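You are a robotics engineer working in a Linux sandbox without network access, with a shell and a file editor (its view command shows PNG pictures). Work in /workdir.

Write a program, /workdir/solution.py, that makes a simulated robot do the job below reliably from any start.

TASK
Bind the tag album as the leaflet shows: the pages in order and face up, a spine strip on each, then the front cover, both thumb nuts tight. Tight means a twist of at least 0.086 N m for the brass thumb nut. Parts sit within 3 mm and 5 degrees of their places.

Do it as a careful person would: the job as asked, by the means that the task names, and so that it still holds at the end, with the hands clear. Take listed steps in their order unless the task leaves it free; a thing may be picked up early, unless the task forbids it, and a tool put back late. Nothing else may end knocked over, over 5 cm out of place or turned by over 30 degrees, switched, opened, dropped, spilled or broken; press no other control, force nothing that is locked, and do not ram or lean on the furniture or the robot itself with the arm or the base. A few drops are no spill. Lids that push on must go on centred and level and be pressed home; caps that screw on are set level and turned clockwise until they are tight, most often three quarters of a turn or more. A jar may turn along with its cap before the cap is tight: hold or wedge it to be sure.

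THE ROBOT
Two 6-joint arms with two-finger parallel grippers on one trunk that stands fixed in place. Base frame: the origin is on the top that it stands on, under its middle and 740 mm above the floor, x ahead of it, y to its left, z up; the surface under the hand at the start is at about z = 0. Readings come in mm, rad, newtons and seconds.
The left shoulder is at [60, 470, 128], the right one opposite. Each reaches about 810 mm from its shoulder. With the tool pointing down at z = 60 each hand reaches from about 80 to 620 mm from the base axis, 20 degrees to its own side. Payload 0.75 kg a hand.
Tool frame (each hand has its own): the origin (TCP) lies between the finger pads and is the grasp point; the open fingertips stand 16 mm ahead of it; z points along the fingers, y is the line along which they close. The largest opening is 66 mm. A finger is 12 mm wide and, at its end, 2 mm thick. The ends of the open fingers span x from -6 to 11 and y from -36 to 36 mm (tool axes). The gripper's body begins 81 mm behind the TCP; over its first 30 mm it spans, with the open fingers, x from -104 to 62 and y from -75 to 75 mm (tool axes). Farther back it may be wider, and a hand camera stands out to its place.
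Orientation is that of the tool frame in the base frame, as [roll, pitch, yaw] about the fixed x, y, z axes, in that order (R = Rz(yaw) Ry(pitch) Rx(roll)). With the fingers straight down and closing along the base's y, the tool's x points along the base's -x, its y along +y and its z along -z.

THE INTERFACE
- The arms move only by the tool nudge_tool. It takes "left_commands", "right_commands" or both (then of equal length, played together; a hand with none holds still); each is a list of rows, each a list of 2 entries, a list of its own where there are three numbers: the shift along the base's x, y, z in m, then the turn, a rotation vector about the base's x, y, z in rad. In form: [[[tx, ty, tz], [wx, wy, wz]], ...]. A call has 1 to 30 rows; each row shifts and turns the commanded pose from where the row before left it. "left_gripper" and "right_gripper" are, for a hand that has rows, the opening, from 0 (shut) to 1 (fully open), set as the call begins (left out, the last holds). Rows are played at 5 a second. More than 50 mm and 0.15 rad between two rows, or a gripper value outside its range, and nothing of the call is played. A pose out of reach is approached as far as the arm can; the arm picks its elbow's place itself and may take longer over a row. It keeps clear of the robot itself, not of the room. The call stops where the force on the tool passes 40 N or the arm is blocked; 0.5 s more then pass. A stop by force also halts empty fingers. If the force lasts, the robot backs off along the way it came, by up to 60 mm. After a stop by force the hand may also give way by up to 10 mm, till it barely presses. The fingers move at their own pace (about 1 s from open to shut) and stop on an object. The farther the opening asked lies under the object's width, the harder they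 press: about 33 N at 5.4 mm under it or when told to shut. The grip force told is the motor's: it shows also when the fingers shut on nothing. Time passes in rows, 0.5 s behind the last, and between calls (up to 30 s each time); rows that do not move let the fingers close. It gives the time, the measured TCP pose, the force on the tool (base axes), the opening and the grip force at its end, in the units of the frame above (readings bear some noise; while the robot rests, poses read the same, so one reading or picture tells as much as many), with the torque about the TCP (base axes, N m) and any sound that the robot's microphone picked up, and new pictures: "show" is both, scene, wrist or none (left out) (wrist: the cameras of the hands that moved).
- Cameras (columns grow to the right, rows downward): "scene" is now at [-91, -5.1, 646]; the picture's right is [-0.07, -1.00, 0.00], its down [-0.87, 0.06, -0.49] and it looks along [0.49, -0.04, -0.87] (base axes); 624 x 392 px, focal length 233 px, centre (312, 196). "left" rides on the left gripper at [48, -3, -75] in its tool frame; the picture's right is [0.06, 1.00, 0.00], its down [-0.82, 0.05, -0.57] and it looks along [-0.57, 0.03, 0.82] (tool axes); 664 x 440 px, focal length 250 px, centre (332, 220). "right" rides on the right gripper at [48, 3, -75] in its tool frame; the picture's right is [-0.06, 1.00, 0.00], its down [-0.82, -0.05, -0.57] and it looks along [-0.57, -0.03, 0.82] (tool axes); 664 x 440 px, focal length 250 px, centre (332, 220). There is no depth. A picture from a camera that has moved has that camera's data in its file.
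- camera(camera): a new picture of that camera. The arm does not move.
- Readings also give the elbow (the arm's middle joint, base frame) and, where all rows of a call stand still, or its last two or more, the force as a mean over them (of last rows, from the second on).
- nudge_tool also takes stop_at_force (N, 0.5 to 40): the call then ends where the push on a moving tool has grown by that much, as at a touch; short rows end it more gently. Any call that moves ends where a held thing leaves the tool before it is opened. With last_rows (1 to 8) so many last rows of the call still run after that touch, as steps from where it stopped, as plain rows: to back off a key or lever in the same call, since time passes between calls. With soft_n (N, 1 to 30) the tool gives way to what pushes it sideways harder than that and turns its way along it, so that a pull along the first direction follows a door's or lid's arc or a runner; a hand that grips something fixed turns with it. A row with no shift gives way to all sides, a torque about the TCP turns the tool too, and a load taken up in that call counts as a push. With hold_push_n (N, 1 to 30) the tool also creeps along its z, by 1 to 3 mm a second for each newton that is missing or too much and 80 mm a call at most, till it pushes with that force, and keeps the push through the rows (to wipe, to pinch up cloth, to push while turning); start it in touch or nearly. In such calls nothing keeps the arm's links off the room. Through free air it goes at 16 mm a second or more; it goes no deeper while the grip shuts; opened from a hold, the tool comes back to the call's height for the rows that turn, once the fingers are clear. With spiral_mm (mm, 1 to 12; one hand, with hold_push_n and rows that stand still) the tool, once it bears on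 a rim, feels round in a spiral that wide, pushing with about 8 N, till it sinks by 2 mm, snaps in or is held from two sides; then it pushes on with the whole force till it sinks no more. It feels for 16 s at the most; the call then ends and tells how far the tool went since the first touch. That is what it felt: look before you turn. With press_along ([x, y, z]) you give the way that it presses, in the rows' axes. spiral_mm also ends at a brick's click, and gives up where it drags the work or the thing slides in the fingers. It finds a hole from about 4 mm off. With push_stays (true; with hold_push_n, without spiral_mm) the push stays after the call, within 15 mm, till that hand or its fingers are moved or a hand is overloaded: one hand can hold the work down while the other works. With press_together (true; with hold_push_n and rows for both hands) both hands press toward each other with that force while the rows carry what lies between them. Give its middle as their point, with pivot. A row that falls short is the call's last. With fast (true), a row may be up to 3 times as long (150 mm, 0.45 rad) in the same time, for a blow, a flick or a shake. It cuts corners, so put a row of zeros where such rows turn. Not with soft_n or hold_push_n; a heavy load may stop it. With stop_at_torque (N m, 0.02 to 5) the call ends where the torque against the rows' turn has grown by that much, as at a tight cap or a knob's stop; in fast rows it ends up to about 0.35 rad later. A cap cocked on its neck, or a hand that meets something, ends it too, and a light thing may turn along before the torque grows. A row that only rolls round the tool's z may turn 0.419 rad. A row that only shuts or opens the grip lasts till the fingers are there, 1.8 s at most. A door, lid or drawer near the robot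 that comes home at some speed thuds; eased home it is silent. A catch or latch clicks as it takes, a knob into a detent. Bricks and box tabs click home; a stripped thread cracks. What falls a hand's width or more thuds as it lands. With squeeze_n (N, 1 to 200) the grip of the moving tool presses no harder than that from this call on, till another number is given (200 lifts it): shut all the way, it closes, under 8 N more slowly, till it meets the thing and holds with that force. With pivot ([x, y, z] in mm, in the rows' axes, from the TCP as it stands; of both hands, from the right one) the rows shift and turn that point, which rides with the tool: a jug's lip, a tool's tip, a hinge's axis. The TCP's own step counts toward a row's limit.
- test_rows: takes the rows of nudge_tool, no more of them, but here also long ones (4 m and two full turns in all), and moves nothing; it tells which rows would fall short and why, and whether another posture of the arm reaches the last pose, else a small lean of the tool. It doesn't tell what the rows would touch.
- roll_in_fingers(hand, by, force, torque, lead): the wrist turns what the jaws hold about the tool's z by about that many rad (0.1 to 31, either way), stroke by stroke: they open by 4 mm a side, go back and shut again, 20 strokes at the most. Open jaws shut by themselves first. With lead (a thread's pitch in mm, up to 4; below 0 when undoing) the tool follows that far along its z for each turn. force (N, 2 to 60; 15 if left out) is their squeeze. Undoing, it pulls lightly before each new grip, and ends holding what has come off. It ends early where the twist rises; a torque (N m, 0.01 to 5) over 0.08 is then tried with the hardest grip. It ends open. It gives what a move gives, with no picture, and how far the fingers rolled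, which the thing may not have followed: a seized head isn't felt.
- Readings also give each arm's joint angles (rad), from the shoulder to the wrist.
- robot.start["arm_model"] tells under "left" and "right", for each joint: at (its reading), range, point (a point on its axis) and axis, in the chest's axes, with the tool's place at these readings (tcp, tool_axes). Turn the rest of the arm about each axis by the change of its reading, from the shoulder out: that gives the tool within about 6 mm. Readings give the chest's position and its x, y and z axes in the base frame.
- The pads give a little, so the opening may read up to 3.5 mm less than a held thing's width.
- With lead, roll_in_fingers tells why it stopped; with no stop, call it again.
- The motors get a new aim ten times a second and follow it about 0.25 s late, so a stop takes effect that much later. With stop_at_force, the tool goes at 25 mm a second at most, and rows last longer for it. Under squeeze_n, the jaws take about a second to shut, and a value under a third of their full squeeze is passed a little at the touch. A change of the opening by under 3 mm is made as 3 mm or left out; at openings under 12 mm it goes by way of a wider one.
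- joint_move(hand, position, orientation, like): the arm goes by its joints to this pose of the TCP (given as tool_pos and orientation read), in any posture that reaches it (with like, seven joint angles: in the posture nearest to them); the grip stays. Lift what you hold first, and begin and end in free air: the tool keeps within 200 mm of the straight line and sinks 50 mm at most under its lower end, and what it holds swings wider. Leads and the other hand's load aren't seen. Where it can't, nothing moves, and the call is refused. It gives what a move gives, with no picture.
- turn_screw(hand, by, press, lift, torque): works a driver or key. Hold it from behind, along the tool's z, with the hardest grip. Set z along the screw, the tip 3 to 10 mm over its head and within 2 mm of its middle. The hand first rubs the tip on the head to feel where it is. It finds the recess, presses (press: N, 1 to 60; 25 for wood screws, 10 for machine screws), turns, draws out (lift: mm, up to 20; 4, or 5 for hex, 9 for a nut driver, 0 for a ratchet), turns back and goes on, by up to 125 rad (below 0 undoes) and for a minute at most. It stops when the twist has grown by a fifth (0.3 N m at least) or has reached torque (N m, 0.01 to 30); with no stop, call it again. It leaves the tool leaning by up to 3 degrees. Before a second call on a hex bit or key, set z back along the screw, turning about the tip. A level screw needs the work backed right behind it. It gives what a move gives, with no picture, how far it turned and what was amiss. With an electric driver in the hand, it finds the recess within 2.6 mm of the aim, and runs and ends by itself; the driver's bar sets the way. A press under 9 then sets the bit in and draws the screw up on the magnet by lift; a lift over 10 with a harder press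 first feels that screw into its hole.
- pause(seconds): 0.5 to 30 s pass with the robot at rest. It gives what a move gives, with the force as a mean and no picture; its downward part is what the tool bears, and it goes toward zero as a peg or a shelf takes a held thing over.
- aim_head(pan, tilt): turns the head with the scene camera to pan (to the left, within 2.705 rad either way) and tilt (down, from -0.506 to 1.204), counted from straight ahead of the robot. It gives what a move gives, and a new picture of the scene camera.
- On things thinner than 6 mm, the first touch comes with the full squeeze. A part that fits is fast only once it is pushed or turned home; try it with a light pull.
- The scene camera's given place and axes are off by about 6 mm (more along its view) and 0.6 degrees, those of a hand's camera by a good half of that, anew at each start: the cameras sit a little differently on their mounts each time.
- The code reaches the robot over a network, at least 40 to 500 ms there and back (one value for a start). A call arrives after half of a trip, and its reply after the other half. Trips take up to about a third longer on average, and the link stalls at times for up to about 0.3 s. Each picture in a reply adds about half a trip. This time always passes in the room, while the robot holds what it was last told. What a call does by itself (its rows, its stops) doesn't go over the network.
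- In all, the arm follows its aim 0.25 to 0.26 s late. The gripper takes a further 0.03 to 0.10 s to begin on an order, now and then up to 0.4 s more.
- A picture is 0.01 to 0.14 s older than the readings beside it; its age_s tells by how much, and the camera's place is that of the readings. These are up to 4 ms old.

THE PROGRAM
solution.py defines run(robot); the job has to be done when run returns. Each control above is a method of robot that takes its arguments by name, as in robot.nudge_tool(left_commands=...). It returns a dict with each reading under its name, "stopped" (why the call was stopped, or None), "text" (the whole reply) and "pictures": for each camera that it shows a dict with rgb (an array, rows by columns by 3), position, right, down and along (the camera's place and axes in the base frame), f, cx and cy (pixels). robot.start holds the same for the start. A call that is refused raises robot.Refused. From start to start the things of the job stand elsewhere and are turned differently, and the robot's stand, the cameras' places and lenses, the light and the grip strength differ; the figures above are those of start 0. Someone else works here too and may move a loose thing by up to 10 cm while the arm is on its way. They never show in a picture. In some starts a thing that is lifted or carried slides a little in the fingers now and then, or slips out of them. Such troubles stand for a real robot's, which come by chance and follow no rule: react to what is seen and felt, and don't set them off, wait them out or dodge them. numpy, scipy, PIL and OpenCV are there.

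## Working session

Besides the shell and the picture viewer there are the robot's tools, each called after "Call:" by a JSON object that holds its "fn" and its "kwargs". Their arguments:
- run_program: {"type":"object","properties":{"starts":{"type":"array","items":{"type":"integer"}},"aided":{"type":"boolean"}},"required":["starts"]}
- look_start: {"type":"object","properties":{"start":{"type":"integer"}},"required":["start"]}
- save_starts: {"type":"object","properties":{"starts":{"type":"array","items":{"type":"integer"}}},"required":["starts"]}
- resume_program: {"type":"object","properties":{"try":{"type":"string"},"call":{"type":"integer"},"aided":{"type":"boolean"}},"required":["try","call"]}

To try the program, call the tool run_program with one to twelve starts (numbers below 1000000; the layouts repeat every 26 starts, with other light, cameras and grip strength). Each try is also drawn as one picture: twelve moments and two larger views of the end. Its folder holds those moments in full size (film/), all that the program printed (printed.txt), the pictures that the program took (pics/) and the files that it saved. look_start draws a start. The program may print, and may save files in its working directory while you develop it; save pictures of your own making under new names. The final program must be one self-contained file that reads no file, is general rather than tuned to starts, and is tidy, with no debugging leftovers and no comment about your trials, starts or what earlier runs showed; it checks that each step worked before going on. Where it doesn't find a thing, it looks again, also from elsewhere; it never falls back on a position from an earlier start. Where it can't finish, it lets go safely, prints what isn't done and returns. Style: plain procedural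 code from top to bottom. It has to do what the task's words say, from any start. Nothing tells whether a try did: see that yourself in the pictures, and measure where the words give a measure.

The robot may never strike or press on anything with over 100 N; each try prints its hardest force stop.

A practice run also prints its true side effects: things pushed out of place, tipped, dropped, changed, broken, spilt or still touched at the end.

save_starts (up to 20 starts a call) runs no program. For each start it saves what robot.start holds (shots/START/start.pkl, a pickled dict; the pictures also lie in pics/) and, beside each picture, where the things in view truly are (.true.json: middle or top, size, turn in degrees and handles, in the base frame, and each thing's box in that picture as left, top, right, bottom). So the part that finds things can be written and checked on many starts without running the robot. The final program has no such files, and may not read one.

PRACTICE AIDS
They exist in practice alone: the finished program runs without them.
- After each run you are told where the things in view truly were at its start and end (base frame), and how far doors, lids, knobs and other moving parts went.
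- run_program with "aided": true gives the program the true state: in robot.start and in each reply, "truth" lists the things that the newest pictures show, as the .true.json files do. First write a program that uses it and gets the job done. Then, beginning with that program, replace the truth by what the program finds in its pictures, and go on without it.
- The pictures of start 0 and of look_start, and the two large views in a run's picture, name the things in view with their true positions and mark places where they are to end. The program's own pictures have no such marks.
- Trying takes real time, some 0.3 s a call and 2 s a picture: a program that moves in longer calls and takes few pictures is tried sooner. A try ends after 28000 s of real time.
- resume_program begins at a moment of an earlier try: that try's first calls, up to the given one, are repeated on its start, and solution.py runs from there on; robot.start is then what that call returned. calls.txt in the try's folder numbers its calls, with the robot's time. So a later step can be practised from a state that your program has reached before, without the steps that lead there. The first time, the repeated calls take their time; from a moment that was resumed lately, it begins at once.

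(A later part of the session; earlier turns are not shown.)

```bash
cd /workdir && ls -la --time-style=full-iso runs/029*/dev.txt runs/029*/solution.py | cut -c30-; grep -A14 "== bind \[cream" runs/029_start1/dev.txt | head -16 | cut -c1-150;  grep -A10 "== bind \[cream" runs/029_start4/dev.txt | head -12 | cut -c1-150; grep mount runs/029*/dev.txt | cut -c1-160; cat ld.py
```

```text
1 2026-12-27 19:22:22.143785916 +0000 runs/029_start0/dev.txt
1 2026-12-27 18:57:51.080479263 +0000 runs/029_start0/solution.py
7 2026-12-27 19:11:19.355761691 +0000 runs/029_start1/dev.txt
1 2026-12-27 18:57:50.824103688 +0000 runs/029_start1/solution.py
9 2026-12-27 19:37:19.115818699 +0000 runs/029_start2/dev.txt
1 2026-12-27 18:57:51.125115400 +0000 runs/029_start2/solution.py
0 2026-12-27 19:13:29.435766446 +0000 runs/029_start4/dev.txt
1 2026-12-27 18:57:50.948917941 +0000 runs/029_start4/solution.py
[181] == bind [cream page 2]
[183] survey cream page [(314, 369), (164, 513), (236, 402), (239, -6)]
[185]   measure cream page [(329.7 362.8 16.3 | 0.07 0.98 -99.18) 0.95]
[187]   measure cream page [(358.8 389.4 31.3 | 3.27 5.56 -98.66) 0.30]
[187]   measure cream page [(199.7 392.4 14.6 | -1.31 -2.56 7.12) 0.12]
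[187]   measure cream page [(261.0 283.1 24.9 | -0.10 -0.96 -122.26) 0.20]
[187]   measure cream page [(462.6 374.0 15.6 | 0.10 0.09 81.78) 0.06]
[189]   measure cream page [(372.5 433.7 17.1 | 1.75 -0.10 36.90) 0.19]
[189]   measure cream page [(243.5 450.0 23.2 | -3.31 -0.49 171.70) 0.28]
[189]   measure cream page [(230.4 403.5 17.8 | 0.40 0.41 159.05) 0.20]
[189]   measure cream page [(338.6 274.6 27.3 | -4.04 3.86 112.52) 0.34]
[189]   measure cream page [(197.8 313.0 12.9 | 0.69 1.73 57.16) 0.09]
[192]   measure cream page [(312.3 82.5 17.5 | -5.23 -0.66 64.72) 0.27]
[192]   measure cream page [(162.8 112.0 16.9 | -0.18 -0.52 122.82) 0.09]
[192]   measure cream page [(376.9 -26.7 17.1 | -0.00 0.02 10.44) 0.01]
--
[217] == bind [cream page 2]
[219] survey cream page [(299, 267), (167, 531), (338, 132), (158, 381), (398, 540), (227, -6)]
[221]   measure cream page [(325.0 295.9 31.7 | -0.90 6.43 -92.69) 0.33]
[221]   measure cream page [(435.1 301.2 14.5 | -1.11 -1.17 103.86) 0.08]
[221]   measure cream page [(275.7 321.6 17.3 | -0.02 0.24 -177.26) 0.16]
[221]   measure cream page [(223.9 138.8 21.8 | 5.21 1.84 -120.05) 0.20]
[221]   measure cream page [(277.7 271.6 18.9 | -0.26 -0.09 -26.74) 0.17]
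[223]   measure cream page [(379.9 167.6 18.0 | 0.06 -0.21 155.82) 0.16]
[223]   measure cream page [(467.7 185.4 16.5 | -0.10 -0.23 138.73) 0.09]
[223]   measure cream page [(265.1 10.3 16.2 | -0.23 -0.11 -121.25) 0.15]
[223]   measure cream page [(199.4 130.3 17.1 | -0.01 -0.01 177.07) 0.13]
--
runs/029_start0/dev.txt:[9] mount left (48.3 -2.7 -78.0 | -35.17 0.15 86.60) [ 0.07 -0.1  -0.03  5.09]
runs/029_start0/dev.txt:[12] mount right (48.7 1.7 -72.6 | -35.05 -0.06 93.54) [ 0.07 -0.11 -0.03  5.32]
runs/029_start0/dev.txt:[877] nudge_tool {'stop_at_torque': 0.2} stopped in row 5 (right hand): the torque grew by the amount asked; the commanded pose is now t
runs/029_start0/dev.txt:[885] nudge_tool {'stop_at_torque': 0.2} stopped in row 4 (right hand): the torque grew by the amount asked; the commanded pose is now t
runs/029_start1/dev.txt:[9] mount left (48.3 -4.4 -78.5 | -35.14 0.17 86.40) [ 0.08 -0.12 -0.04  5.24]
runs/029_start1/dev.txt:[12] mount right (45.0 1.3 -72.0 | -35.15 -0.20 93.48) [ 0.08 -0.13 -0.05  5.42]
runs/029_start2/dev.txt:[9] mount left (53.4 -0.2 -80.2 | -35.09 0.06 86.52) [ 0.08 -0.22 -0.14  4.96]
runs/029_start2/dev.txt:[12] mount right (43.9 2.6 -72.0 | -35.08 0.00 93.57) [ 0.11 -0.14 -0.03  5.26]
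runs/029_start2/dev.txt:[878] nudge_tool {'stop_at_torque': 0.2} stopped in row 9 (right hand): the torque grew by the amount asked; the commanded pose is now t
runs/029_start2/dev.txt:[930] nudge_tool {'stop_at_torque': 0.2} stopped in row 15 (right hand): the torque grew by the amount asked; the commanded pose is now 
runs/029_start2/dev.txt:[951] nudge_tool {'stop_at_torque': 0.2} stopped in row 11 (right hand): the torque grew by the amount asked; the commanded pose is now 
runs/029_start2/dev.txt:[982] nudge_tool {'stop_at_torque': 0.2} stopped in row 7 (right hand): the torque grew by the amount asked; the commanded pose is now t
runs/029_start2/dev.txt:[992] nudge_tool {'stop_at_torque': 0.2} stopped in row 13 (right hand): the torque grew by the amount asked; the commanded pose is now 
runs/029_start2/dev.txt:[1003] nudge_tool {'stop_at_torque': 0.2} stopped in row 7 (right hand): the torque grew by the amount asked; the commanded pose is now 
runs/029_start2/dev.txt:[1013] nudge_tool {'stop_at_torque': 0.2} stopped in row 12 (right hand): the torque grew by the amount asked; the commanded pose is now
runs/029_start2/dev.txt:[1032] nudge_tool {'stop_at_torque': 0.2} stopped in row 11 (right hand): the torque grew by the amount asked; the commanded pose is now
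runs/029_start2/dev.txt:[1124] nudge_tool {'stop_at_torque': 0.2} stopped in row 3 (right hand): the torque grew by the amount asked; the commanded pose is now 
runs/029_start2/dev.txt:[1143] nudge_tool {'stop_at_torque': 0.2} stopped in row 14 (right hand): the torque grew by the amount asked; the commanded pose is now
runs/029_start2/dev.txt:[1156] nudge_tool {'stop_at_torque': 0.2} stopped in row 7 (right hand): the torque grew by the amount asked; the commanded pose is now 
runs/029_start4/dev.txt:[7] mount left (49.8 -1.7 -68.6 | -35.05 0.28 86.76) [ 0.1  -0.12 -0.03  5.15]
runs/029_start4/dev.txt:[10] mount right (45.1 2.9 -74.0 | -35.12 -0.09 93.51) [ 0.07 -0.09 -0.03  5.5 ]
import pickle,glob,os
def load(key):
    d=sorted(glob.glob(f'runs/*{key}*'))[-1];D=pickle.load(open(d+'/dev.pkl','rb'))
    F=sorted(glob.glob(d+'/pics/*.png'),key=lambda f:int(os.path.basename(f).split('_')[0]))
    for name in('left','right','scene'):
        V=[v for v in D['views'] if v['name']==name];G=[f for f in F if f.endswith(name+'.png')]
        for v,f in zip(V[::-1],G[::-1]): v['file']=f
    return D
```

```bash
cd /workdir && sed -n '/== bind \[teal/,/== bind \[strip/p' runs/029_start0/dev.txt | cut -c1-170 | head -90
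```

```text
[75] == bind [teal page 0]
[78] survey teal page [(368, 66)]
[80]   measure teal page [(374.8 71.2 15.8 | 0.54 -0.02 -99.85) 0.97]
[86]   descend True z 27.1 [-0.55  0.34 -0.62] [0.   0.15 0.1 ] F [0.5, -0.4, 2.1]
[87]    before grip teal tag page [373.0, 73.0, 17.0] -100.0 (374.8 68.0 27.3 | 179.84 0.09 80.05)
[88]    opening 53.1
[94]   descend True z 70.4 [-0.09  1.37 -0.6 ] [0.28 0.47 0.35] F [-0.5, -2.2, 1.0]
[95]   fit teal 0.91 [-0.16  0.03 -0.02] [ 0.38 -0.04 -0.01]
[95]   held teal page (3.2 0.0 10.8 | -179.77 -0.04 -179.99) opening 53.1 grip 16.4
[95]   posts [1.36 1.33] [ 0.05 -0.34  0.9 ] 0.32
[105]   descend True z 54.8 [-0.74  0.57 -0.13] [0.18 0.06 0.21] F [0.4, 0.0, 1.6]
[106]   fit teal 0.91 [ 0.15  0.02 -0.07] [-0.17 -0.    0.01]
[106]   held teal page (3.0 0.0 10.9 | -179.94 -0.04 -180.00) opening 53.1 grip 16.0
[110]   descend True z 25.5 [ 0.   -1.48  0.87] [-0.61 -0.32  0.16] F [-1.3, 7.6, 1.9]
[114]   posts [1.43 1.48] [-1.67  0.49 -3.9 ] -0.04
[114]   fit teal 0.94 [-0.03 -0.03  3.16] [ 0.22 -0.37 -0.07]
[114]   fit teal 0.94 [-0.03 -0.03 -3.81] [ 0.23 -0.36 -0.07]
[114]   fit teal 0.94 [ -0.03  -0.02 -10.8 ] [ 0.13 -0.33 -0.07]
[121]   descend False z 23.3 [-0.17  0.5  -4.12] [-0.03  0.1  -0.16] F [-1.4, 0.8, 3.8]
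[124]   posts [1.58 1.22] [ 1.3   0.34 -3.  ] -0.39
[124]   fit teal 0.93 [-0.84 -0.3   2.71] [ 0.31 -0.36  0.24]
[124]   fit teal 0.93 [-0.84 -0.3  -4.27] [ 0.31 -0.35  0.24]
[124]   fit teal 0.84 [-0.81 -0.76 -9.08] [ 7.5  -0.17  0.23]
[131]   descend False z 23.3 [-1.33  0.25 -4.19] [-0.02  0.39  0.14] F [-0.9, 2.2, 2.5]
[134]   posts [1.33 1.35] [-0.72 -0.04 -3.3 ] 0.13
[134]   fit teal 0.92 [-0.18 -0.16  3.02] [ 0.43 -0.24  0.09]
[134]   fit teal 0.91 [-0.18 -0.14 -3.97] [ 0.27 -0.2   0.08]
[134]   fit teal 0.83 [-0.08 -0.67 -8.51] [8.16 0.26 0.01]
[141]   descend False z 23.3 [ 0.1   1.25 -4.13] [ 0.38  0.17 -0.03] F [-0.8, 0.1, 5.1]
[142] CHECK ('teal page', 0) False (159.9 2.4 9.0 | 0.00 0.00 -89.43)
[146] == regain_album []
[149]   posts [0.99 1.34] [-0.21 -0.26 -3.  ] 0.20
[151]   posts [1.49 1.27] [ 1.32  0.61 -3.3 ] -0.24
[151]   fit teal 0.93 [-1.07 -0.35  3.05] [ 0.69 -0.31  0.14]
[151]   fit teal 0.93 [-1.07 -0.35 -3.93] [ 0.66 -0.29  0.14]
[151]   fit teal 0.88 [-1.02 -0.74 -9.43] [ 6.28 -0.03  0.12]
[158]   descend False z 23.3 [ -0.25  -1.52 -15.55] [-1.47 -0.48  0.44] F [-1.4, 1.6, -2.8]
[161]   posts [1.26 1.41] [-0.27  0.21 -3.6 ] -0.28
[161]   fit teal 0.94 [-0.31 -0.22  3.66] [ 0.11 -0.29  0.3 ]
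[161]   fit teal 0.93 [-0.3  -0.22 -3.32] [ 0.14 -0.27  0.3 ]
[161]   fit teal 0.85 [-0.21 -0.81 -7.54] [8.87 0.04 0.25]
[168]   descend False z 23.3 [-1.34  1.01 -4.02] [0.18 0.05 0.52] F [-0.5, 0.5, 5.5]
[171]   posts [1.34 1.39] [ 1.5   0.33 -3.9 ] 0.00
[171]   fit teal 0.94 [-0.45 -0.32  3.49] [ 0.27 -0.29  0.25]
[171]   fit teal 0.94 [-0.45 -0.32 -3.47] [ 0.26 -0.26  0.25]
[171]   fit teal 0.83 [-0.42 -0.82 -8.13] [ 7.88 -0.13  0.22]
[178]   descend False z 23.3 [-0.65  1.22 -4.03] [0.69 0.06 0.45] F [-0.4, -0.5, 3.8]
[179] CHECK ('teal page', 0) False (160.8 0.0 9.0 | 0.00 0.00 -89.75)
[179] == bind [teal page 0]
[181]   measure teal page [(160.9 0.4 12.0 | 0.14 -0.12 -89.71) 0.94]
[188]   descend True z 23.3 [0.67 0.09 0.13] [ 0.1   0.05 -0.04] F [0.7, 0.2, 3.2]
[189]    before grip album back with two posts [160.0, 3.0, 23.0] -90.0 (160.2 -2.6 22.9 | 179.95 0.10 90.33)
[190]    opening 53.6
[196]   descend True z 70.3 [ 0.72  0.66 -0.08] [ 0.17 -0.07 -0.21] F [1.4, -1.7, 1.6]
[197]   fit teal 0.84 [-0.35  0.   -0.31] [ 0.22 -0.57  0.03]
[197]   held teal page (2.5 0.0 10.6 | -179.82 0.76 179.97) opening 53.6 grip 15.8
[197] bind TROUBLE the posts are not where they were
[202]   descend True z 23.3 [-1.24 -0.64  0.36] [0.11 0.46 0.36] F [0.0, -0.1, 1.7]
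[206] == regain_album []
[210]   posts [1.5  1.19] [ 0.76  1.72 -2.7 ] -0.56
[213]   posts [1.56 1.24] [-0.08  0.38 -3.3 ] -0.00
[213]   fit teal 0.93 [-1.03 -0.31  3.23] [ 0.69 -0.3   0.03]
[213]   fit teal 0.93 [-1.03 -0.31 -3.74] [ 0.7  -0.28  0.03]
[213]   fit teal 0.85 [-0.93 -0.82 -8.55] [ 8.02  0.09 -0.02]
[220]   descend False z 23.3 [ -0.39  -1.21 -13.81] [-1.4  -0.29  0.41] F [0.3, 1.2, -2.3]
[223]   posts [1.33 1.17] [ 0.52  0.26 -2.4 ] -0.09
[223]   fit teal 0.94 [-0.37 -0.11  2.3 ] [ 0.11 -0.35  0.15]
[223]   fit teal 0.94 [-0.38 -0.11 -4.68] [ 0.13 -0.34  0.15]
[223]   fit teal 0.90 [ -0.35  -0.26 -11.33] [ 2.21 -0.24  0.17]
[230]   descend False z 23.3 [ 0.2  -3.59 -4.19] [-0.9  -0.03  0.14] F [-0.5, 2.7, 0.4]
[233]   posts [1.67 1.29] [ 0.05 -0.05 -3.3 ] -0.04
[233]   fit teal 0.93 [-1.02 -0.23  2.95] [ 0.46 -0.25  0.09]
[233]   fit teal 0.93 [-1.02 -0.23 -4.03] [ 0.47 -0.23  0.09]
[233]   fit teal 0.84 [-0.92 -0.73 -8.8 ] [7.83 0.19 0.05]
[240]   descend False z 23.3 [-0.85  0.82 -4.07] [0.2  0.45 0.53] F [-0.9, 0.3, 2.8]
[241] CHECK ('teal page', 0) False (163.1 -1.2 9.0 | 0.00 0.00 -90.43)
[241] == bind [teal page 0]
[243]   measure teal page [(162.9 -0.8 11.5 | 0.29 -0.33 -90.52) 0.92]
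[250]   descend True z 22.8 [ 0.74 -0.25  1.03] [-0.15  0.05  0.07] F [-0.3, 0.8, 2.1]
[251]    before grip album back with two posts [162.0, 2.0, 23.0] -90.0 (162.1 -3.4 21.6 | 179.95 -0.15 89.29)
[252]    opening 53.6
[258]   descend True z 68.9 [ 1.29 -0.31  0.46] [-0.2   0.09 -0.37] F [1.2, 1.6, 0.0]
[259]   fit teal 0.85 [-0.2   0.01 -0.1 ] [ 0.11 -0.47  0.3 ]
[259]   held teal page (2.6 0.0 9.0 | 179.94 0.73 179.70) opening 53.6 grip 16.1
[259] bind TROUBLE the posts are not where they were
[264]   descend True z 22.8 [1.23 0.16 0.22] [ 0.13  0.05 -0.1 ] F [-0.1, -1.2, 2.0]
[268] == regain_album []
[272]   posts [1.68 1.61] [ 1.2  -0.71  0.3 ] 0.26
[275]   posts [1.61 1.66] [-0.13  0.   -0.3 ] -0.15
[275]   fit teal 0.91 [-0.64 -0.22 -0.37] [ 0.42  0.09 -0.18]
```

```bash
cd /workdir && wc -l src/*.py && cat src/a_head.py src/b_arm.py
```

```text
  119 src/a_head.py
  207 src/b_arm.py
  289 src/c_eye.py
  596 src/d_job.py
   35 src/e1.py
   74 src/e2.py
   56 src/e2lib.py
   76 src/e3.py
   51 src/e4.py
    6 src/e5.py
   21 src/t_id.py
   34 src/t_motion.py
  110 src/z_dev.py
 1674 total
"""Binds the tag album: pages and spine strips onto the posts, then the cover and both thumb nuts.

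Lengths are in mm and angles in rad. Poses are 4 x 4 matrices. A part's frame lies in the middle
of its top face, x along it, y towards its spine, z up. The album's frame is that of its back.
"""
from types import SimpleNamespace

import cv2
import numpy as np
from scipy.optimize import least_squares
from scipy.spatial.transform import Rotation

DEG = np.pi / 180

# The robot
JOINTS = [0, 1, 3, 4, 5, 6]
FRICTION = np.array([0.004, 0.012, 0.005, 0.0025, 0.0, 0.005])  # how far each joint trails its aim
FULL_OPENING = 66.0
FINGERTIP = 16.0
PAD_MIDDLE = 3.0
CAMERA_TURN = {"left": (-28.08, -26.44, 83.57), "right": (-26.86, -28.55, 90.16)}  # degrees
FINGER = np.array([(14.36, 13.13, -10), (9.18, 1.97, 15.66), (7.4, 0.13, 15.44), (-0.59, 0.19, 15.66),
                   (-22.3, 6.16, -45)])  # a shut finger's outline as the hand's camera sees it

# The album, as the leaflet shows it
ORDER = ["teal page", "strip", "cream page", "strip", "red page", "strip", "blue page", "strip", "cover"]
POSTS = np.array([(-42.0, 17.0), (42.0, 17.0)])
POST_RADIUS = 2.5
FLAT_RADIUS = 1.55
POST_HEIGHT = 36.0
BACK_TOP = 9.0
RAIL_TOP = 14.0
BOARD_TOP = 6.0
LAYER = 3.0
COVER_TOP = LAYER * len(ORDER)
NUT_HEIGHT = 13.0
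NUT_SINKS = 3.7  # how far a nut slips onto its post before the thread takes
PITCH = 0.8
TIGHT = 0.2  # N m: well over the 0.086 asked for, because the wrist feels a twist only roughly

# Bounds of log(red / green), log(blue / green), their sum and log(green), each less that of the table
COLOURS = {
    "teal": ((-1.2, -0.16, -9, -0.9), (-0.25, 0.14, 9, 0.4)),
    "cream": ((-0.1, -0.14, -9, 0.6), (0.03, 0.16, 9, 2.0)),
    "red": ((0.42, -0.25, -9, -1.4), (1.3, 0.08, 9, 0.1)),
    "blue": ((-0.7, 0.22, -9, -1.2), (-0.17, 0.7, 9, 0.2)),
    "brown": ((0.18, -0.33, 0.03, -1.8), (0.42, -0.02, 9, -0.6)),
    "black": ((-0.15, -0.08, -9, -3.0), (0.1, 0.3, 9, -1.1)),
    "brass": ((-0.05, -3.0, -9, -1.0), (0.6, -0.55, 9, 1.0)),
}

job = SimpleNamespace()


class Trouble(Exception):
    """A step could not be finished."""


# ---------------------------------------------------------------- poses

def frame(position=(0, 0, 0), turn=(0, 0, 0)):
    pose = np.eye(4)
    pose[:3, :3] = cv2.Rodrigues(np.array(turn, float))[0]
    pose[:3, 3] = position
    return pose


def shift(x=0.0, y=0.0, z=0.0):
    return frame((x, y, z))


def lying(x, y, z, yaw):
    return frame((x, y, z), (0, 0, yaw))


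def pointing_down(x, y, z, yaw):
    return lying(x, y, z, yaw) @ frame(turn=(0, np.pi, 0))


def spin(angle):
    return frame(turn=(0, 0, angle))


def yaw_of(pose):
    return np.arctan2(pose[1, 0], pose[0, 0])


def tilt_of(pose):
    return np.arccos(np.clip(pose[2, 2], -1, 1))


def levelled(pose):
    return lying(*pose[:3, 3], yaw_of(pose))


def wrap(angle):
    return (angle + np.pi) % (2 * np.pi) - np.pi


def inverse(pose):
    return np.linalg.inv(pose)


def carry(pose, points):
    return np.asarray(points, float) @ pose[:3, :3].T + pose[:3, 3]


def length(vectors):
    return np.linalg.norm(vectors, axis=-1)


def gap(goal, pose):
    """The shift and the turn, in the outer frame's axes, that lead from pose to goal."""
    turn = Rotation.from_matrix(goal[:3, :3] @ pose[:3, :3].T).as_rotvec()
    return np.r_[goal[:3, 3] - pose[:3, 3], turn]


def apart(pose, other):
    return length(pose[:2, 3] - other[:2, 3])


# ---------------------------------------------------------------- arms

def make_arm(name, start):
    model = start["arm_model"][name]
    side = 1 if name == "left" else -1
    chest = np.array(start["chest position"], float)
    axes = np.array(model["axis"], float)[JOINTS]
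    arm = SimpleNamespace(
        name=name, side=side, at=np.array(model["at"])[JOINTS], axes=axes / length(axes)[:, None],
        home=frame(model["tcp"] + chest, Rotation.from_matrix(np.transpose(model["tool_axes"])).as_rotvec()),
        points=np.array(model["point"])[JOINTS] + chest, limits=np.array(model["range"])[JOINTS],
        mount=frame((48, -3 * side, -75), np.array(CAMERA_TURN[name]) * DEG), table_tone=np.zeros(4),
        offsets=np.zeros(6), sag=np.zeros(6), lean=np.zeros(6), load=None, upright=None)
    read_arm(arm, start)
    arm.aim = arm.q
    return arm


def chain(arm, q):
    """The tool's pose and its Jacobian at these joint angles."""
    pose, axes, points = np.eye(4), [], []
    for axis, point, angle in zip(arm.axes, arm.points, q - arm.at):
        axes.append(pose[:3, :3] @ axis)
        points.append(carry(pose, point))
        link = frame(turn=axis * angle)
        link[:3, 3] = point - link[:3, :3] @ point
        pose = pose @ link
    pose = pose @ arm.home
    return pose, np.vstack([np.cross(axes, pose[:3, 3] - np.array(points)).T, np.transpose(axes)])


def solve(arm, goal, q):
    """The joint angles near q that give this tool pose."""
    for _ in range(60):
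        pose, jacobian = chain(arm, q)
        step = np.linalg.lstsq(jacobian, gap(goal, pose), rcond=1e-7)[0]
        q = q + step / max(1, np.abs(step).max() / 0.3)
        if np.abs(step).max() < 1e-5:
            break
    return q


def joints_for(arm, goal):
    """The joint readings at which the tool truly has this pose, or None if it is out of reach."""
    q = solve(arm, goal, arm.q + arm.offsets)
    missed = np.abs(gap(goal, chain(arm, q)[0])).max() > 0.05
    q = q - arm.offsets
    q[5] = wrap(q[5])
    cramped = length(goal[:2, 3] - arm.points[0, :2]) < 180
    if missed or cramped or np.any(q < arm.limits[:, 0] + 0.04) or np.any(q > arm.limits[:, 1] - 0.04):
        return None
    return q


def tool(arm):
    return chain(arm, arm.q + arm.offsets)[0]


def read_arm(arm, reply):
    told = frame(reply[arm.name + "_tool_pos"],
                 Rotation.from_euler("xyz", reply[arm.name + "_orientation"]).as_rotvec())
    arm.q = solve(arm, told, np.array(reply[arm.name + "_joint angles"])[JOINTS])
    arm.opening = reply[arm.name + "_grip_width"]


def note(reply):
    job.reply = reply
    for arm in job.arms:
        read_arm(arm, reply)
    return reply


def play(arm, aims, **options):
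    """Sends joint aims as rows. Tells why the motion was stopped, if it was."""
    for first in range(0, len(aims), 30):
        part = aims[first:first + 30]
        poses = [chain(arm, q)[0] for q in [arm.aim] + part]
        steps = [gap(after, before) for before, after in zip(poses, poses[1:])]
        rows = [[(step[:3] / 1000).tolist(), step[3:].tolist()] for step in steps]
        reply = note(job.robot.nudge_tool(**{arm.name + "_commands": rows}, **options))
        arm.aim = part[-1]
        if reply["stopped"]:
            for each in job.arms:
                each.aim = each.q
            return reply["stopped"]
    return None


def move(arm, aims, **options):
    stopped = play(arm, aims + aims[-1:], **options)
    if stopped:
        raise Trouble(f"the {arm.name} arm was stopped: {stopped}")
    if np.abs(arm.aim - arm.q).max() > 0.13:
        swing(arm, tool(arm), arm.q)
        raise Trouble(f"the {arm.name} arm fell short")


def plan(arm, goals, pace):
    """Joint readings along straight lines through the goals, easing in and out of each."""
    path, start = [], arm.q
    for goal in goals:
        end = joints_for(arm, goal)
        if end is None:
            raise Trouble(f"the {arm.name} hand cannot reach {goal[:3, 3].round()}")
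        origin = chain(arm, start + arm.offsets)[0][:3, 3]
        rows = max(length(goal[:3, 3] - origin) / pace, np.abs(end - start).sum() / 0.2,
                   abs(end[5] - start[5]) / 0.085)
        count = int(np.ceil(1.3 * rows)) + 1
        speed = np.minimum(1, np.minimum(np.arange(1, count + 1), np.arange(count, 0, -1)) / (1 + count / 5))
        for share in np.cumsum(speed) / speed.sum():
            q = start + share * (end - start) + arm.offsets
            pose = chain(arm, q)[0]
            pose[:3, 3] = origin + share * (goal[:3, 3] - origin)
            path.append(solve(arm, pose, q) - arm.offsets)
        start = end
    return path


def go(arm, *goals, pace=35, **options):
    """Moves through the goals, with each joint's aim led ahead by its friction."""
    aims, turned, last = [], arm.q, arm.q
    moved = np.zeros(6, bool)
    for q in plan(arm, goals, pace):
        way = np.sign(q - last)
        arm.lean = np.where(np.abs(q - turned) > 0.002, way, arm.lean)
        turned = np.where(way == arm.lean, q, turned)
        moved |= np.abs(q - arm.q) > 0.02
        aims.append(q + arm.sag + arm.lean * FRICTION)
        last = q
    move(arm, aims, **options)
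    arm.sag = np.where(moved, arm.aim - arm.q - arm.lean * FRICTION, arm.sag)


def miss_at(arm, goal, point):
    """How far a point of the tool is from where it is to be."""
    pose = tool(arm)
    return np.r_[carry(goal, point) - carry(pose, point), gap(goal, pose)[3:]]


def step_down(arm, miss, point, drop, within):
    """One step of a descent. The wrist makes up for errors too small to move the big joints for."""
    pose, jacobian = chain(arm, arm.q + arm.offsets)
    jacobian[:3] += np.cross(jacobian[3:].T, pose[:3, :3] @ point).T
    levers = np.maximum(length(jacobian[:3].T), 45)
    fix = np.linalg.solve(jacobian, miss * (1, 1, 0, 1, 1, 1))
    large = np.abs(fix) * levers > 2.5
    fix[:3] *= (large[0], large[1:3].any(), large[1:3].any())
    flat = [0, 1, 5]
    fix[3:] = np.linalg.solve(jacobian[flat, 3:], miss[flat] - jacobian[flat, :3] @ fix[:3])
    fix[[3, 5]] *= (np.abs(fix) * levers > 0.7 * within)[[3, 5]]
    step = 0.6 * fix + np.linalg.solve(jacobian, (0, 0, -drop, 0, 0, 0))
    lean = np.where(np.abs(step) * levers > 0.15, np.sign(step), arm.lean)
    aim = arm.aim + step + (lean - arm.lean) * FRICTION
    arm.lean = lean
    rows = int(max(drop / 4, np.abs(aim - arm.aim).sum() / 0.1)) + 1
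    move(arm, list(np.linspace(arm.aim, aim, rows + 1)[1:]))


def descend(arm, goal, point=(0, 0, 0), within=1.0, gate=7.0):
    """Comes steadily down on the goal, lined up from the gate's height on. Tells whether it got there."""
    waits, owed, touching = 0, 0.0, arm.aim
    while owed < 9:
        miss = miss_at(arm, goal, point)
        height = -miss[2]
        if height < 0.7:
            return True
        drop = np.clip(0.7 * (height - gate), min(2.2, height + 0.3), 12)
        if max(length(miss[:2]), abs(miss[5]) * 45) > within and abs(height - gate) < 2.5 and waits < 7:
            drop, waits = 0.3, waits + 1
        step_down(arm, miss, point, drop, within)
        owed = max(0, owed + drop - height - miss_at(arm, goal, point)[2])
        touching = arm.aim if owed < 3 else touching
    move(arm, [(arm.aim + touching) / 2, touching])
    return False


def swing(arm, goal, like):
    """Goes to a pose by the joints, in the posture nearest to like."""
    q = solve(arm, goal, like) - arm.offsets
    pose = chain(arm, q)[0]
    reply = note(job.robot.joint_move(hand=arm.name, position=pose[:3, 3].tolist(), like=np.insert(q, 2, 0).tolist(),
                                      orientation=Rotation.from_matrix(pose[:3, :3]).as_euler("xyz").tolist()))
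    arm.aim, arm.sag, arm.lean = arm.q if reply["stopped"] else q, np.zeros(6), np.zeros(6)
    if reply["stopped"]:
        raise Trouble(f"the {arm.name} arm was stopped: {reply['stopped']}")


def relax(arm):
    """Takes the lead for friction off the joints' aims, so that nothing drags the hand one way."""
    aim, arm.lean = arm.aim - arm.lean * FRICTION, np.zeros(6)
    move(arm, [aim])


def circling(arm, centre, angle):
    """Joint aims that turn the tool about the upright line through a point."""
    pose, start = tool(arm), arm.q + arm.offsets
    aims, q = [], start
    for turn in np.linspace(0, angle, int(abs(angle) / 0.14) + 2)[1:]:
        q = solve(arm, frame(centre) @ spin(turn) @ frame(-centre) @ pose, q)
        aims.append(arm.aim + q - start)
    return aims


def set_grip(arm, opening, squeeze=200):
    play(arm, [arm.aim] * 7, squeeze_n=squeeze, **{arm.name + "_gripper": min(1.0, opening / FULL_OPENING)})
```

```bash
cd /workdir && cat src/c_eye.py
```

```text
# ---------------------------------------------------------------- shapes

def circle(centre, radius, count=20):
    angles = np.arange(count) * 2 * np.pi / count
    return np.array(centre) + radius * np.c_[np.cos(angles), np.sin(angles)]


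def rectangle(long, wide):
    return np.array([(-1, -1), (1, -1), (1, 1), (-1, 1)]) * (long / 2, wide / 2)


def gear(teeth=12, tip=12.55, root=9.5, half=1.4):
    tooth = [(root, -half, 0), (tip, -half, 0), (tip, half, 0), (root, half, 0)]
    return np.vstack([carry(spin(2 * np.pi * (k + 0.5) / teeth), tooth)[:, :2] for k in range(teeth)])


def make_shape(outline, holes, thickness, colour, lies_on, symmetry):
    """An upright prism, with a map of the distance to its edge (below 0 inside, 5 cells a mm)."""
    rings = [np.array(outline, float)] + [hole[::-1] for hole in holes]
    solid = np.zeros((901, 901), np.uint8)
    cv2.fillPoly(solid, [np.int32(np.round((ring * 5 + 450) * 16)) for ring in rings], 1, shift=4)
    depth = (cv2.distanceTransform(1 - solid, cv2.DIST_L2, 5) - cv2.distanceTransform(solid, cv2.DIST_L2, 5)) / 5
    points, along = [], []
    for ring in rings:
        for start, end in zip(ring, np.roll(ring, -1, axis=0)):
            count = max(1, int(length(end - start) / (1.3 if colour == "brass" else 2.2)))
            points += [start + (end - start) * (k + 0.5) / count for k in range(count)]
            along += [(end - start) / length(end - start)] * count
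    return SimpleNamespace(points=np.pad(points, ((0, 0), (0, 1))), along=np.pad(along, ((0, 0), (0, 1))),
                           depth=depth, thickness=thickness, colour=colour, top=lies_on + thickness,
                           size=np.ptp(rings[0], axis=0), symmetry=symmetry)


def make_shapes():
    tag = [(-56, -27), (65, -27), (65, 27), (-56, 27), (-65, 18), (-65, -18)]
    holes = [circle(post, 3) for post in POSTS]
    shapes = {colour + " page": make_shape(tag, holes, LAYER, colour, RAIL_TOP, 1)
              for colour in ("teal", "cream", "red", "blue")}
    shapes["cover"] = make_shape(tag, holes, LAYER, "brown", RAIL_TOP, 1)
    shapes["strip"] = make_shape(rectangle(112, 16), [hole - (0, 17) for hole in holes], LAYER, "black", RAIL_TOP, 2)
    shapes["back"] = make_shape(rectangle(130, 54), [], BACK_TOP, "brown", 0, 2)
    shapes["nut"] = make_shape(gear(), [circle((0, 0), 2.25)], NUT_HEIGHT, "brass", BOARD_TOP, 12)
    return shapes


def depth_in(shape, points):
    cells = np.clip(np.round(points[..., :2] * 5 + 450), 0, 900).astype(int)
    return shape.depth[cells[..., 1], cells[..., 0]]


def shape_edges(shape, eye):
    """Points on a shape's silhouette from this eye, with the directions along it and out of it."""
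    outward = np.cross(shape.along, (0, 0, 1))
    facing = ((eye - shape.points) * outward).sum(axis=1) > 0
    points = shape.points - np.outer(facing, (0, 0, shape.thickness))
    rays = (eye - points) / (eye - points)[:, 2:]
    through = np.where(facing, 1, -1)[:, None] * shape.thickness * rays
    free = np.all([depth_in(shape, points + share * through) > -0.25 for share in (0.2, 0.4, 0.7, 1)], axis=0)
    return points[free], shape.along[free], outward[free]


def post_edges(post, eye):
    """The silhouette of a post's threaded end, followed by the rim of the flat on top of it."""
    towards = eye[:2] - post
    bearing = np.arctan2(towards[1], towards[0])
    half = np.arccos(min(1, POST_RADIUS / length(towards)))
    chamfer = POST_RADIUS - FLAT_RADIUS
    spots = [(angle, POST_RADIUS, chamfer, False) for angle in np.linspace(half, 2 * np.pi - half, 12)]
    spots += [(angle, POST_RADIUS, below, True) for angle in (-half, half) for below in np.linspace(2, 7, 6)]
    spots += [(angle, FLAT_RADIUS, 0, False) for angle in np.arange(12) * 30 * DEG]
    angle, radius, below, upright = np.array(spots, float).T
    outward = np.c_[np.cos(bearing + angle), np.sin(bearing + angle), np.zeros(len(spots))]
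    points = np.r_[post, POST_HEIGHT] + radius[:, None] * outward - np.outer(below, (0, 0, 1))
    return points, np.where(upright[:, None] > 0, (0, 0, 1), np.cross((0, 0, 1), outward)), outward


def finger_edges(opening):
    points, along, outward = [], [], []
    for side in (-1, 1):
        corners = (FINGER + (0, opening / 2, 0)) * (1, side, 1)
        for k, count, out in ((0, 14, (1, 0, 0)), (2, 5, (0, -side, 0)), (3, 20, (0, -side, 0))):
            edge = corners[k + 1] - corners[k]
            points += [corners[k] + share * edge for share in np.linspace(0.13, 0.87, count)]
            along += [edge / length(edge)] * count
            outward += [out] * count
    return np.array(points), np.array(along), np.array(outward, float)


# ---------------------------------------------------------------- pictures

def make_view(picture, pose, table_tone):
    rgb = np.float32(picture["rgb"])
    red, green, blue = cv2.split(np.log(cv2.GaussianBlur(rgb, (0, 0), 0.6) + 8))
    tone = np.dstack([red - green, blue - green, red + blue - 2 * green, green])
    clear = np.zeros(rgb.shape[:2], np.float32)
    clear[3:-3, 3:-3] = 1
    return SimpleNamespace(rgb=rgb, tone=tone - np.float32(table_tone), clear=clear, pose=pose, f=picture["f"],
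                           centre=np.array([picture["cx"], picture["cy"]]) - 0.5)


def project(view, points):
    local = carry(inverse(view.pose), points)
    return local[..., :2] / np.maximum(local[..., 2:], 1) * view.f + view.centre


def sample(image, pixels):
    return cv2.remap(image, np.float32(pixels), None, cv2.INTER_LINEAR)


def plane(centre, reach, height, cell):
    x, y = np.meshgrid(np.arange(-reach[0], reach[0] + 0.1, cell), np.arange(-reach[1], reach[1] + 0.1, cell))
    return np.dstack([x + centre[0], y + centre[1], np.full(x.shape, height)])


def bare_table_tone(view):
    """The colour of the table just in front of the trunk."""
    pixels = project(view, plane((140, 0), (50, 130), 0, 4))
    return np.median(sample(view.tone, pixels)[sample(view.clear, pixels) > 0.99], axis=0)


def scene_view():
    picture = job.robot.camera(camera="scene")["pictures"]["scene"]
    axes = np.transpose([picture["right"], picture["down"], picture["along"]])
    view = make_view(picture, frame(picture["position"], Rotation.from_matrix(axes).as_rotvec()), np.zeros(4))
    view.tone -= bare_table_tone(view)
    return view


def hand_view(arm):
    play(arm, [arm.aim], show="wrist")
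    view = make_view(job.reply["pictures"][arm.name], tool(arm) @ arm.mount, arm.table_tone)
    rows, columns = view.clear.shape
    for side, border in ((-1, 0), (1, columns)):
        corners = (FINGER + (0, arm.opening / 2, 0)) * (1, side, 1)
        corners[0] += 0.6 * (corners[0] - corners[1])
        pixels = project(view, carry(tool(arm), corners))
        rest = [(pixels[-1, 0], rows), (border, rows), (border, 198), (pixels[0, 0], 198)]
        outline = [np.int32(np.round(np.vstack([pixels, rest])))]
        cv2.fillPoly(view.clear, outline, 0)
        cv2.polylines(view.clear, outline, True, 0, 9)
    return view


def likeness(view, colour):
    """How well each pixel fits a colour, from 0 to 1."""
    low, high = np.float32(COLOURS[colour])
    beyond = np.maximum(np.maximum(low - view.tone, view.tone - high), 0) / np.float32([0.05, 0.06, 0.05, 0.35])
    return np.exp(-0.5 * (beyond[..., :3] ** 2).sum(axis=2)) / (1 + beyond[..., 3] ** 2)


def locate(view, shape, centre, reach, height, cell):
    """Level poses at which the picture shows a patch of this shape and colour, the best first."""
    half = np.ceil((length(shape.size) / 2 + 9) / cell) * cell
    grid = plane(centre, np.add(reach, half), height, cell)
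    patch = sample(likeness(view, shape.colour) * view.clear, project(view, grid))
    yaws = np.arange(0, 2 * np.pi / max(2, shape.symmetry), 5 * DEG)
    scores = []
    for yaw in yaws:
        depth = depth_in(shape, carry(spin(-yaw), plane((0, 0), (half, half), 0, cell)))
        inside, around = depth < -0.5, (depth > 2) & (depth < 9)
        scores.append(cv2.filter2D(patch, -1, np.float32(inside / inside.sum() - around / around.sum())))
    best = np.max(scores, axis=0) * np.all(np.abs(grid[..., :2] - centre) <= reach, axis=2)
    found, floor = [], best.max() / 3
    while best.max() > max(0.1, floor) and len(found) < 6:
        at = np.unravel_index(best.argmax(), best.shape)
        pose = lying(*grid[at], yaws[np.argmax([score[at] for score in scores])])
        found.append(pose)
        best[np.all(np.abs(carry(inverse(pose), grid)[..., :2]) < 0.9 * shape.size, axis=2)] = 0
    return found


def locate_bores(view, near, reach):
    """Poses in the plane of near at which the picture shows a dark spot in an evenly bright disc."""
    grid = plane((0, 0), (reach + 9, reach + 9), 0, 0.5)
    pixels = project(view, carry(near, grid))
    light, clear = sample(view.tone[..., 3], pixels), sample(view.clear, pixels)
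    radius = length(plane((0, 0), (7, 7), 0, 0.5))
    bore, disc = np.float32(radius < 1.6), np.uint8((radius > 3.8) & (radius < 7))
    depth = cv2.erode(light + 9 * (1 - clear), disc) - cv2.filter2D(light, -1, bore / bore.sum())
    depth *= (cv2.erode(clear, np.uint8(radius < 4)) > 0.99) & (length(grid) < reach)
    found = []
    while depth.max() > 0.25 and len(found) < 6:
        at = grid[np.unravel_index(depth.argmax(), depth.shape)]
        found.append(near @ shift(*at))
        depth[length(grid - at) < 12] = 0
    return found


def edge_pixels(view, pose, points, along, outward):
    """Where a model's edge points fall in the picture, and the directions out of the model there."""
    pixels = project(view, carry(pose, points))
    normals = (project(view, carry(pose, points + 0.1 * along)) - pixels)[:, ::-1] * (1, -1)
    away = ((project(view, carry(pose, points + 0.1 * outward)) - pixels) * normals).sum(axis=1)
    return pixels, normals * (np.where(away < 0, -1, 1) / np.maximum(length(normals), 1e-9))[:, None]


def find_edges(view, alike, pixels, normals, reach):
    """How far along each normal the colour ends, and how sharply."""
    steps = np.arange(-reach - 2, reach + 2.01, 0.25)
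    lines = pixels[:, None] + normals[:, None] * steps[:, None]
    beside = 0.7 * (normals[:, ::-1] * (1, -1))[:, None]
    colours = (sample(view.rgb, lines - beside) + sample(view.rgb, lines) + sample(view.rgb, lines + beside)) / 3
    alike, clear = sample(alike, lines), sample(view.clear, lines) > 0.99
    slope = length(colours[:, 11:-5] - colours[:, 5:-11])
    ending = np.clip(0.2 + alike[:, :-16] - alike[:, 16:], 0, 1)
    peak = np.pad((slope[:, 1:-1] >= slope[:, :-2]) & (slope[:, 1:-1] >= slope[:, 2:]), ((0, 0), (1, 1)))
    score = np.sqrt(slope) * ending * peak * clear[:, 8:-8] * np.exp(-(steps[8:-8] / reach) ** 2)
    rows, at = np.arange(len(pixels)), np.clip(score.argmax(axis=1), 1, score.shape[1] - 2)
    before, top, after = slope[rows, at - 1], slope[rows, at], slope[rows, at + 1]
    between = np.clip(0.5 * (before - after) / np.minimum(before - 2 * top + after, -1e-6), -1, 1)
    return steps[8:-8][at] + 0.25 * between, top * (score[rows, at] > 0)


def fit(view, guess, edges, colour, spread, reaches):
    """Moves a model onto the picture's edges. Gives its pose and the share of edges that agree.

    spread tells how far the guess may be off, in its own axes: x, y, z in mm, then in degrees.
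    """
    alike, pose, share = likeness(view, colour) if colour else view.clear * 0, guess, 0.0
    firmness = 1 / (np.array(spread) * (1, 1, 1, DEG, DEG, DEG)) ** 2
    for reach in reaches:
        points, along, outward = edges(carry(inverse(pose), view.pose[:3, 3]))
        pixels, normals = edge_pixels(view, pose, points, along, outward)
        shown = sample(view.clear, pixels[None])[0] > 0.99
        if shown.sum() < 12:
            return guess, 0.0
        points, pixels, normals = points[shown], pixels[shown], normals[shown]
        offsets, sharpness = find_edges(view, alike, pixels, normals, reach)
        targets = pixels + normals * offsets[:, None]
        scale = max(0.4, reach / 4)
        for _ in range(4):
            to_camera = inverse(view.pose) @ pose
            local = carry(to_camera, points)
            errors = ((targets - project(view, carry(pose, points))) * normals).sum(axis=1)
            rates = np.c_[normals, -(normals * local[:, :2]).sum(axis=1) / local[:, 2]] * view.f / local[:, 2:]
            rates = rates @ to_camera[:3, :3]
            rates = np.c_[rates, np.cross(points, rates)]
            weights = (sharpness > 9) / (scale ** 2 + errors ** 2) / 2
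            strayed = gap(inverse(guess) @ pose, np.eye(4))
            change = np.linalg.solve(rates.T @ (rates * weights[:, None]) + np.diag(firmness),
                                     rates.T @ (weights * errors) - firmness * strayed)
            pose = pose @ frame(change[:3], change[3:])
        share = np.mean((sharpness > 9) & (np.abs(errors) < 0.8))
    return pose, share


def fit_shape(view, shape, guess, spread, reaches):
    if shape.colour == "brass":  # it glares, so only the rim of its top face is to be trusted
        rim = shape.points, shape.along, np.cross(shape.along, (0, 0, 1))
        return fit(view, guess, lambda eye: rim, None, spread, reaches)
    return fit(view, guess, lambda eye: shape_edges(shape, eye), shape.colour, spread, reaches)


def post_scores(view, brass, album, post, shifts):
    """How much the picture looks like a post's end at each shift from where it is expected."""
    pixels, normals = edge_pixels(view, album, *post_edges(post, carry(inverse(album), view.pose[:3, 3])))
    tip = np.r_[post, POST_HEIGHT]
    moved = project(view, carry(album, tip + shifts)) - project(view, carry(album, tip))
    spots = pixels + moved.reshape(-1, 1, 2)
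    clear = sample(view.clear, spots)
    slope = length(sample(view.rgb, spots + 0.6 * normals) - sample(view.rgb, spots - 0.6 * normals))
    flat = spots[:, 24:]
    around = np.sort(sample(view.rgb, flat + 1.5 * normals[24:])[..., 1], axis=1)[:, -2]
    glare = np.clip((sample(view.rgb, flat.mean(axis=1, keepdims=True))[:, 0, 1] - around) / 18, 0, 1)
    inside = sample(brass, spots - 1.1 * normals)
    inside[:, :12] = np.maximum(inside[:, :12], glare[:, None])
    ending = ((inside - sample(brass, spots + 1.8 * normals)) * clear)[:, :24].mean(axis=1)
    scores = ((np.sqrt(slope / 40) * clear).mean(axis=1) + 0.3 * glare) * np.clip(0.2 + 1.5 * ending, 0, 1)
    return scores.reshape(shifts.shape[:-1])


def fit_posts(view, album, reach, twist=1.0, sure=1.5, bare=(1, 1)):
    """Moves the album's pose by up to reach so that it fits both post ends. Tells how well each is seen."""
    brass = likeness(view, "brass")
    shifts = np.zeros((2, 3))
    for span, heights in ((reach, np.linspace(-2, 2, 5) * sure), (0.25 + reach / 20, np.linspace(-0.6, 0.6, 7) * sure)):
        steps = np.linspace(-span, span, 41)
        grid = np.stack(np.meshgrid(heights, steps, steps, indexing="ij"), axis=-1)[..., [1, 2, 0]]
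        first, second = (bare[k] * post_scores(view, brass, album, POSTS[k], grid + shifts[k]) for k in (0, 1))
        turn = (shifts[1, 1] + steps - shifts[0, 1] - steps[:, None]) / np.ptp(POSTS[:, 0]) / DEG
        doubt = ((grid[..., :1] + shifts[0, 0]) / reach) ** 2 + ((grid[..., 2:] + shifts[0, 2]) / sure) ** 2
        total = first[..., None] + second[..., None, :] - 0.03 * (doubt + (turn / twist) ** 2)
        z, x, one, two = np.unravel_index(total.argmax(), total.shape)
        shifts = shifts + grid[z, x, [one, two]]
    middle = np.r_[POSTS.mean(axis=0), 0]
    moved = frame(middle + shifts.mean(axis=0), (0, 0, turn[one, two] * DEG)) @ frame(-middle)
    return album @ moved, np.array([first[z, x, one], second[z, x, two]])
```

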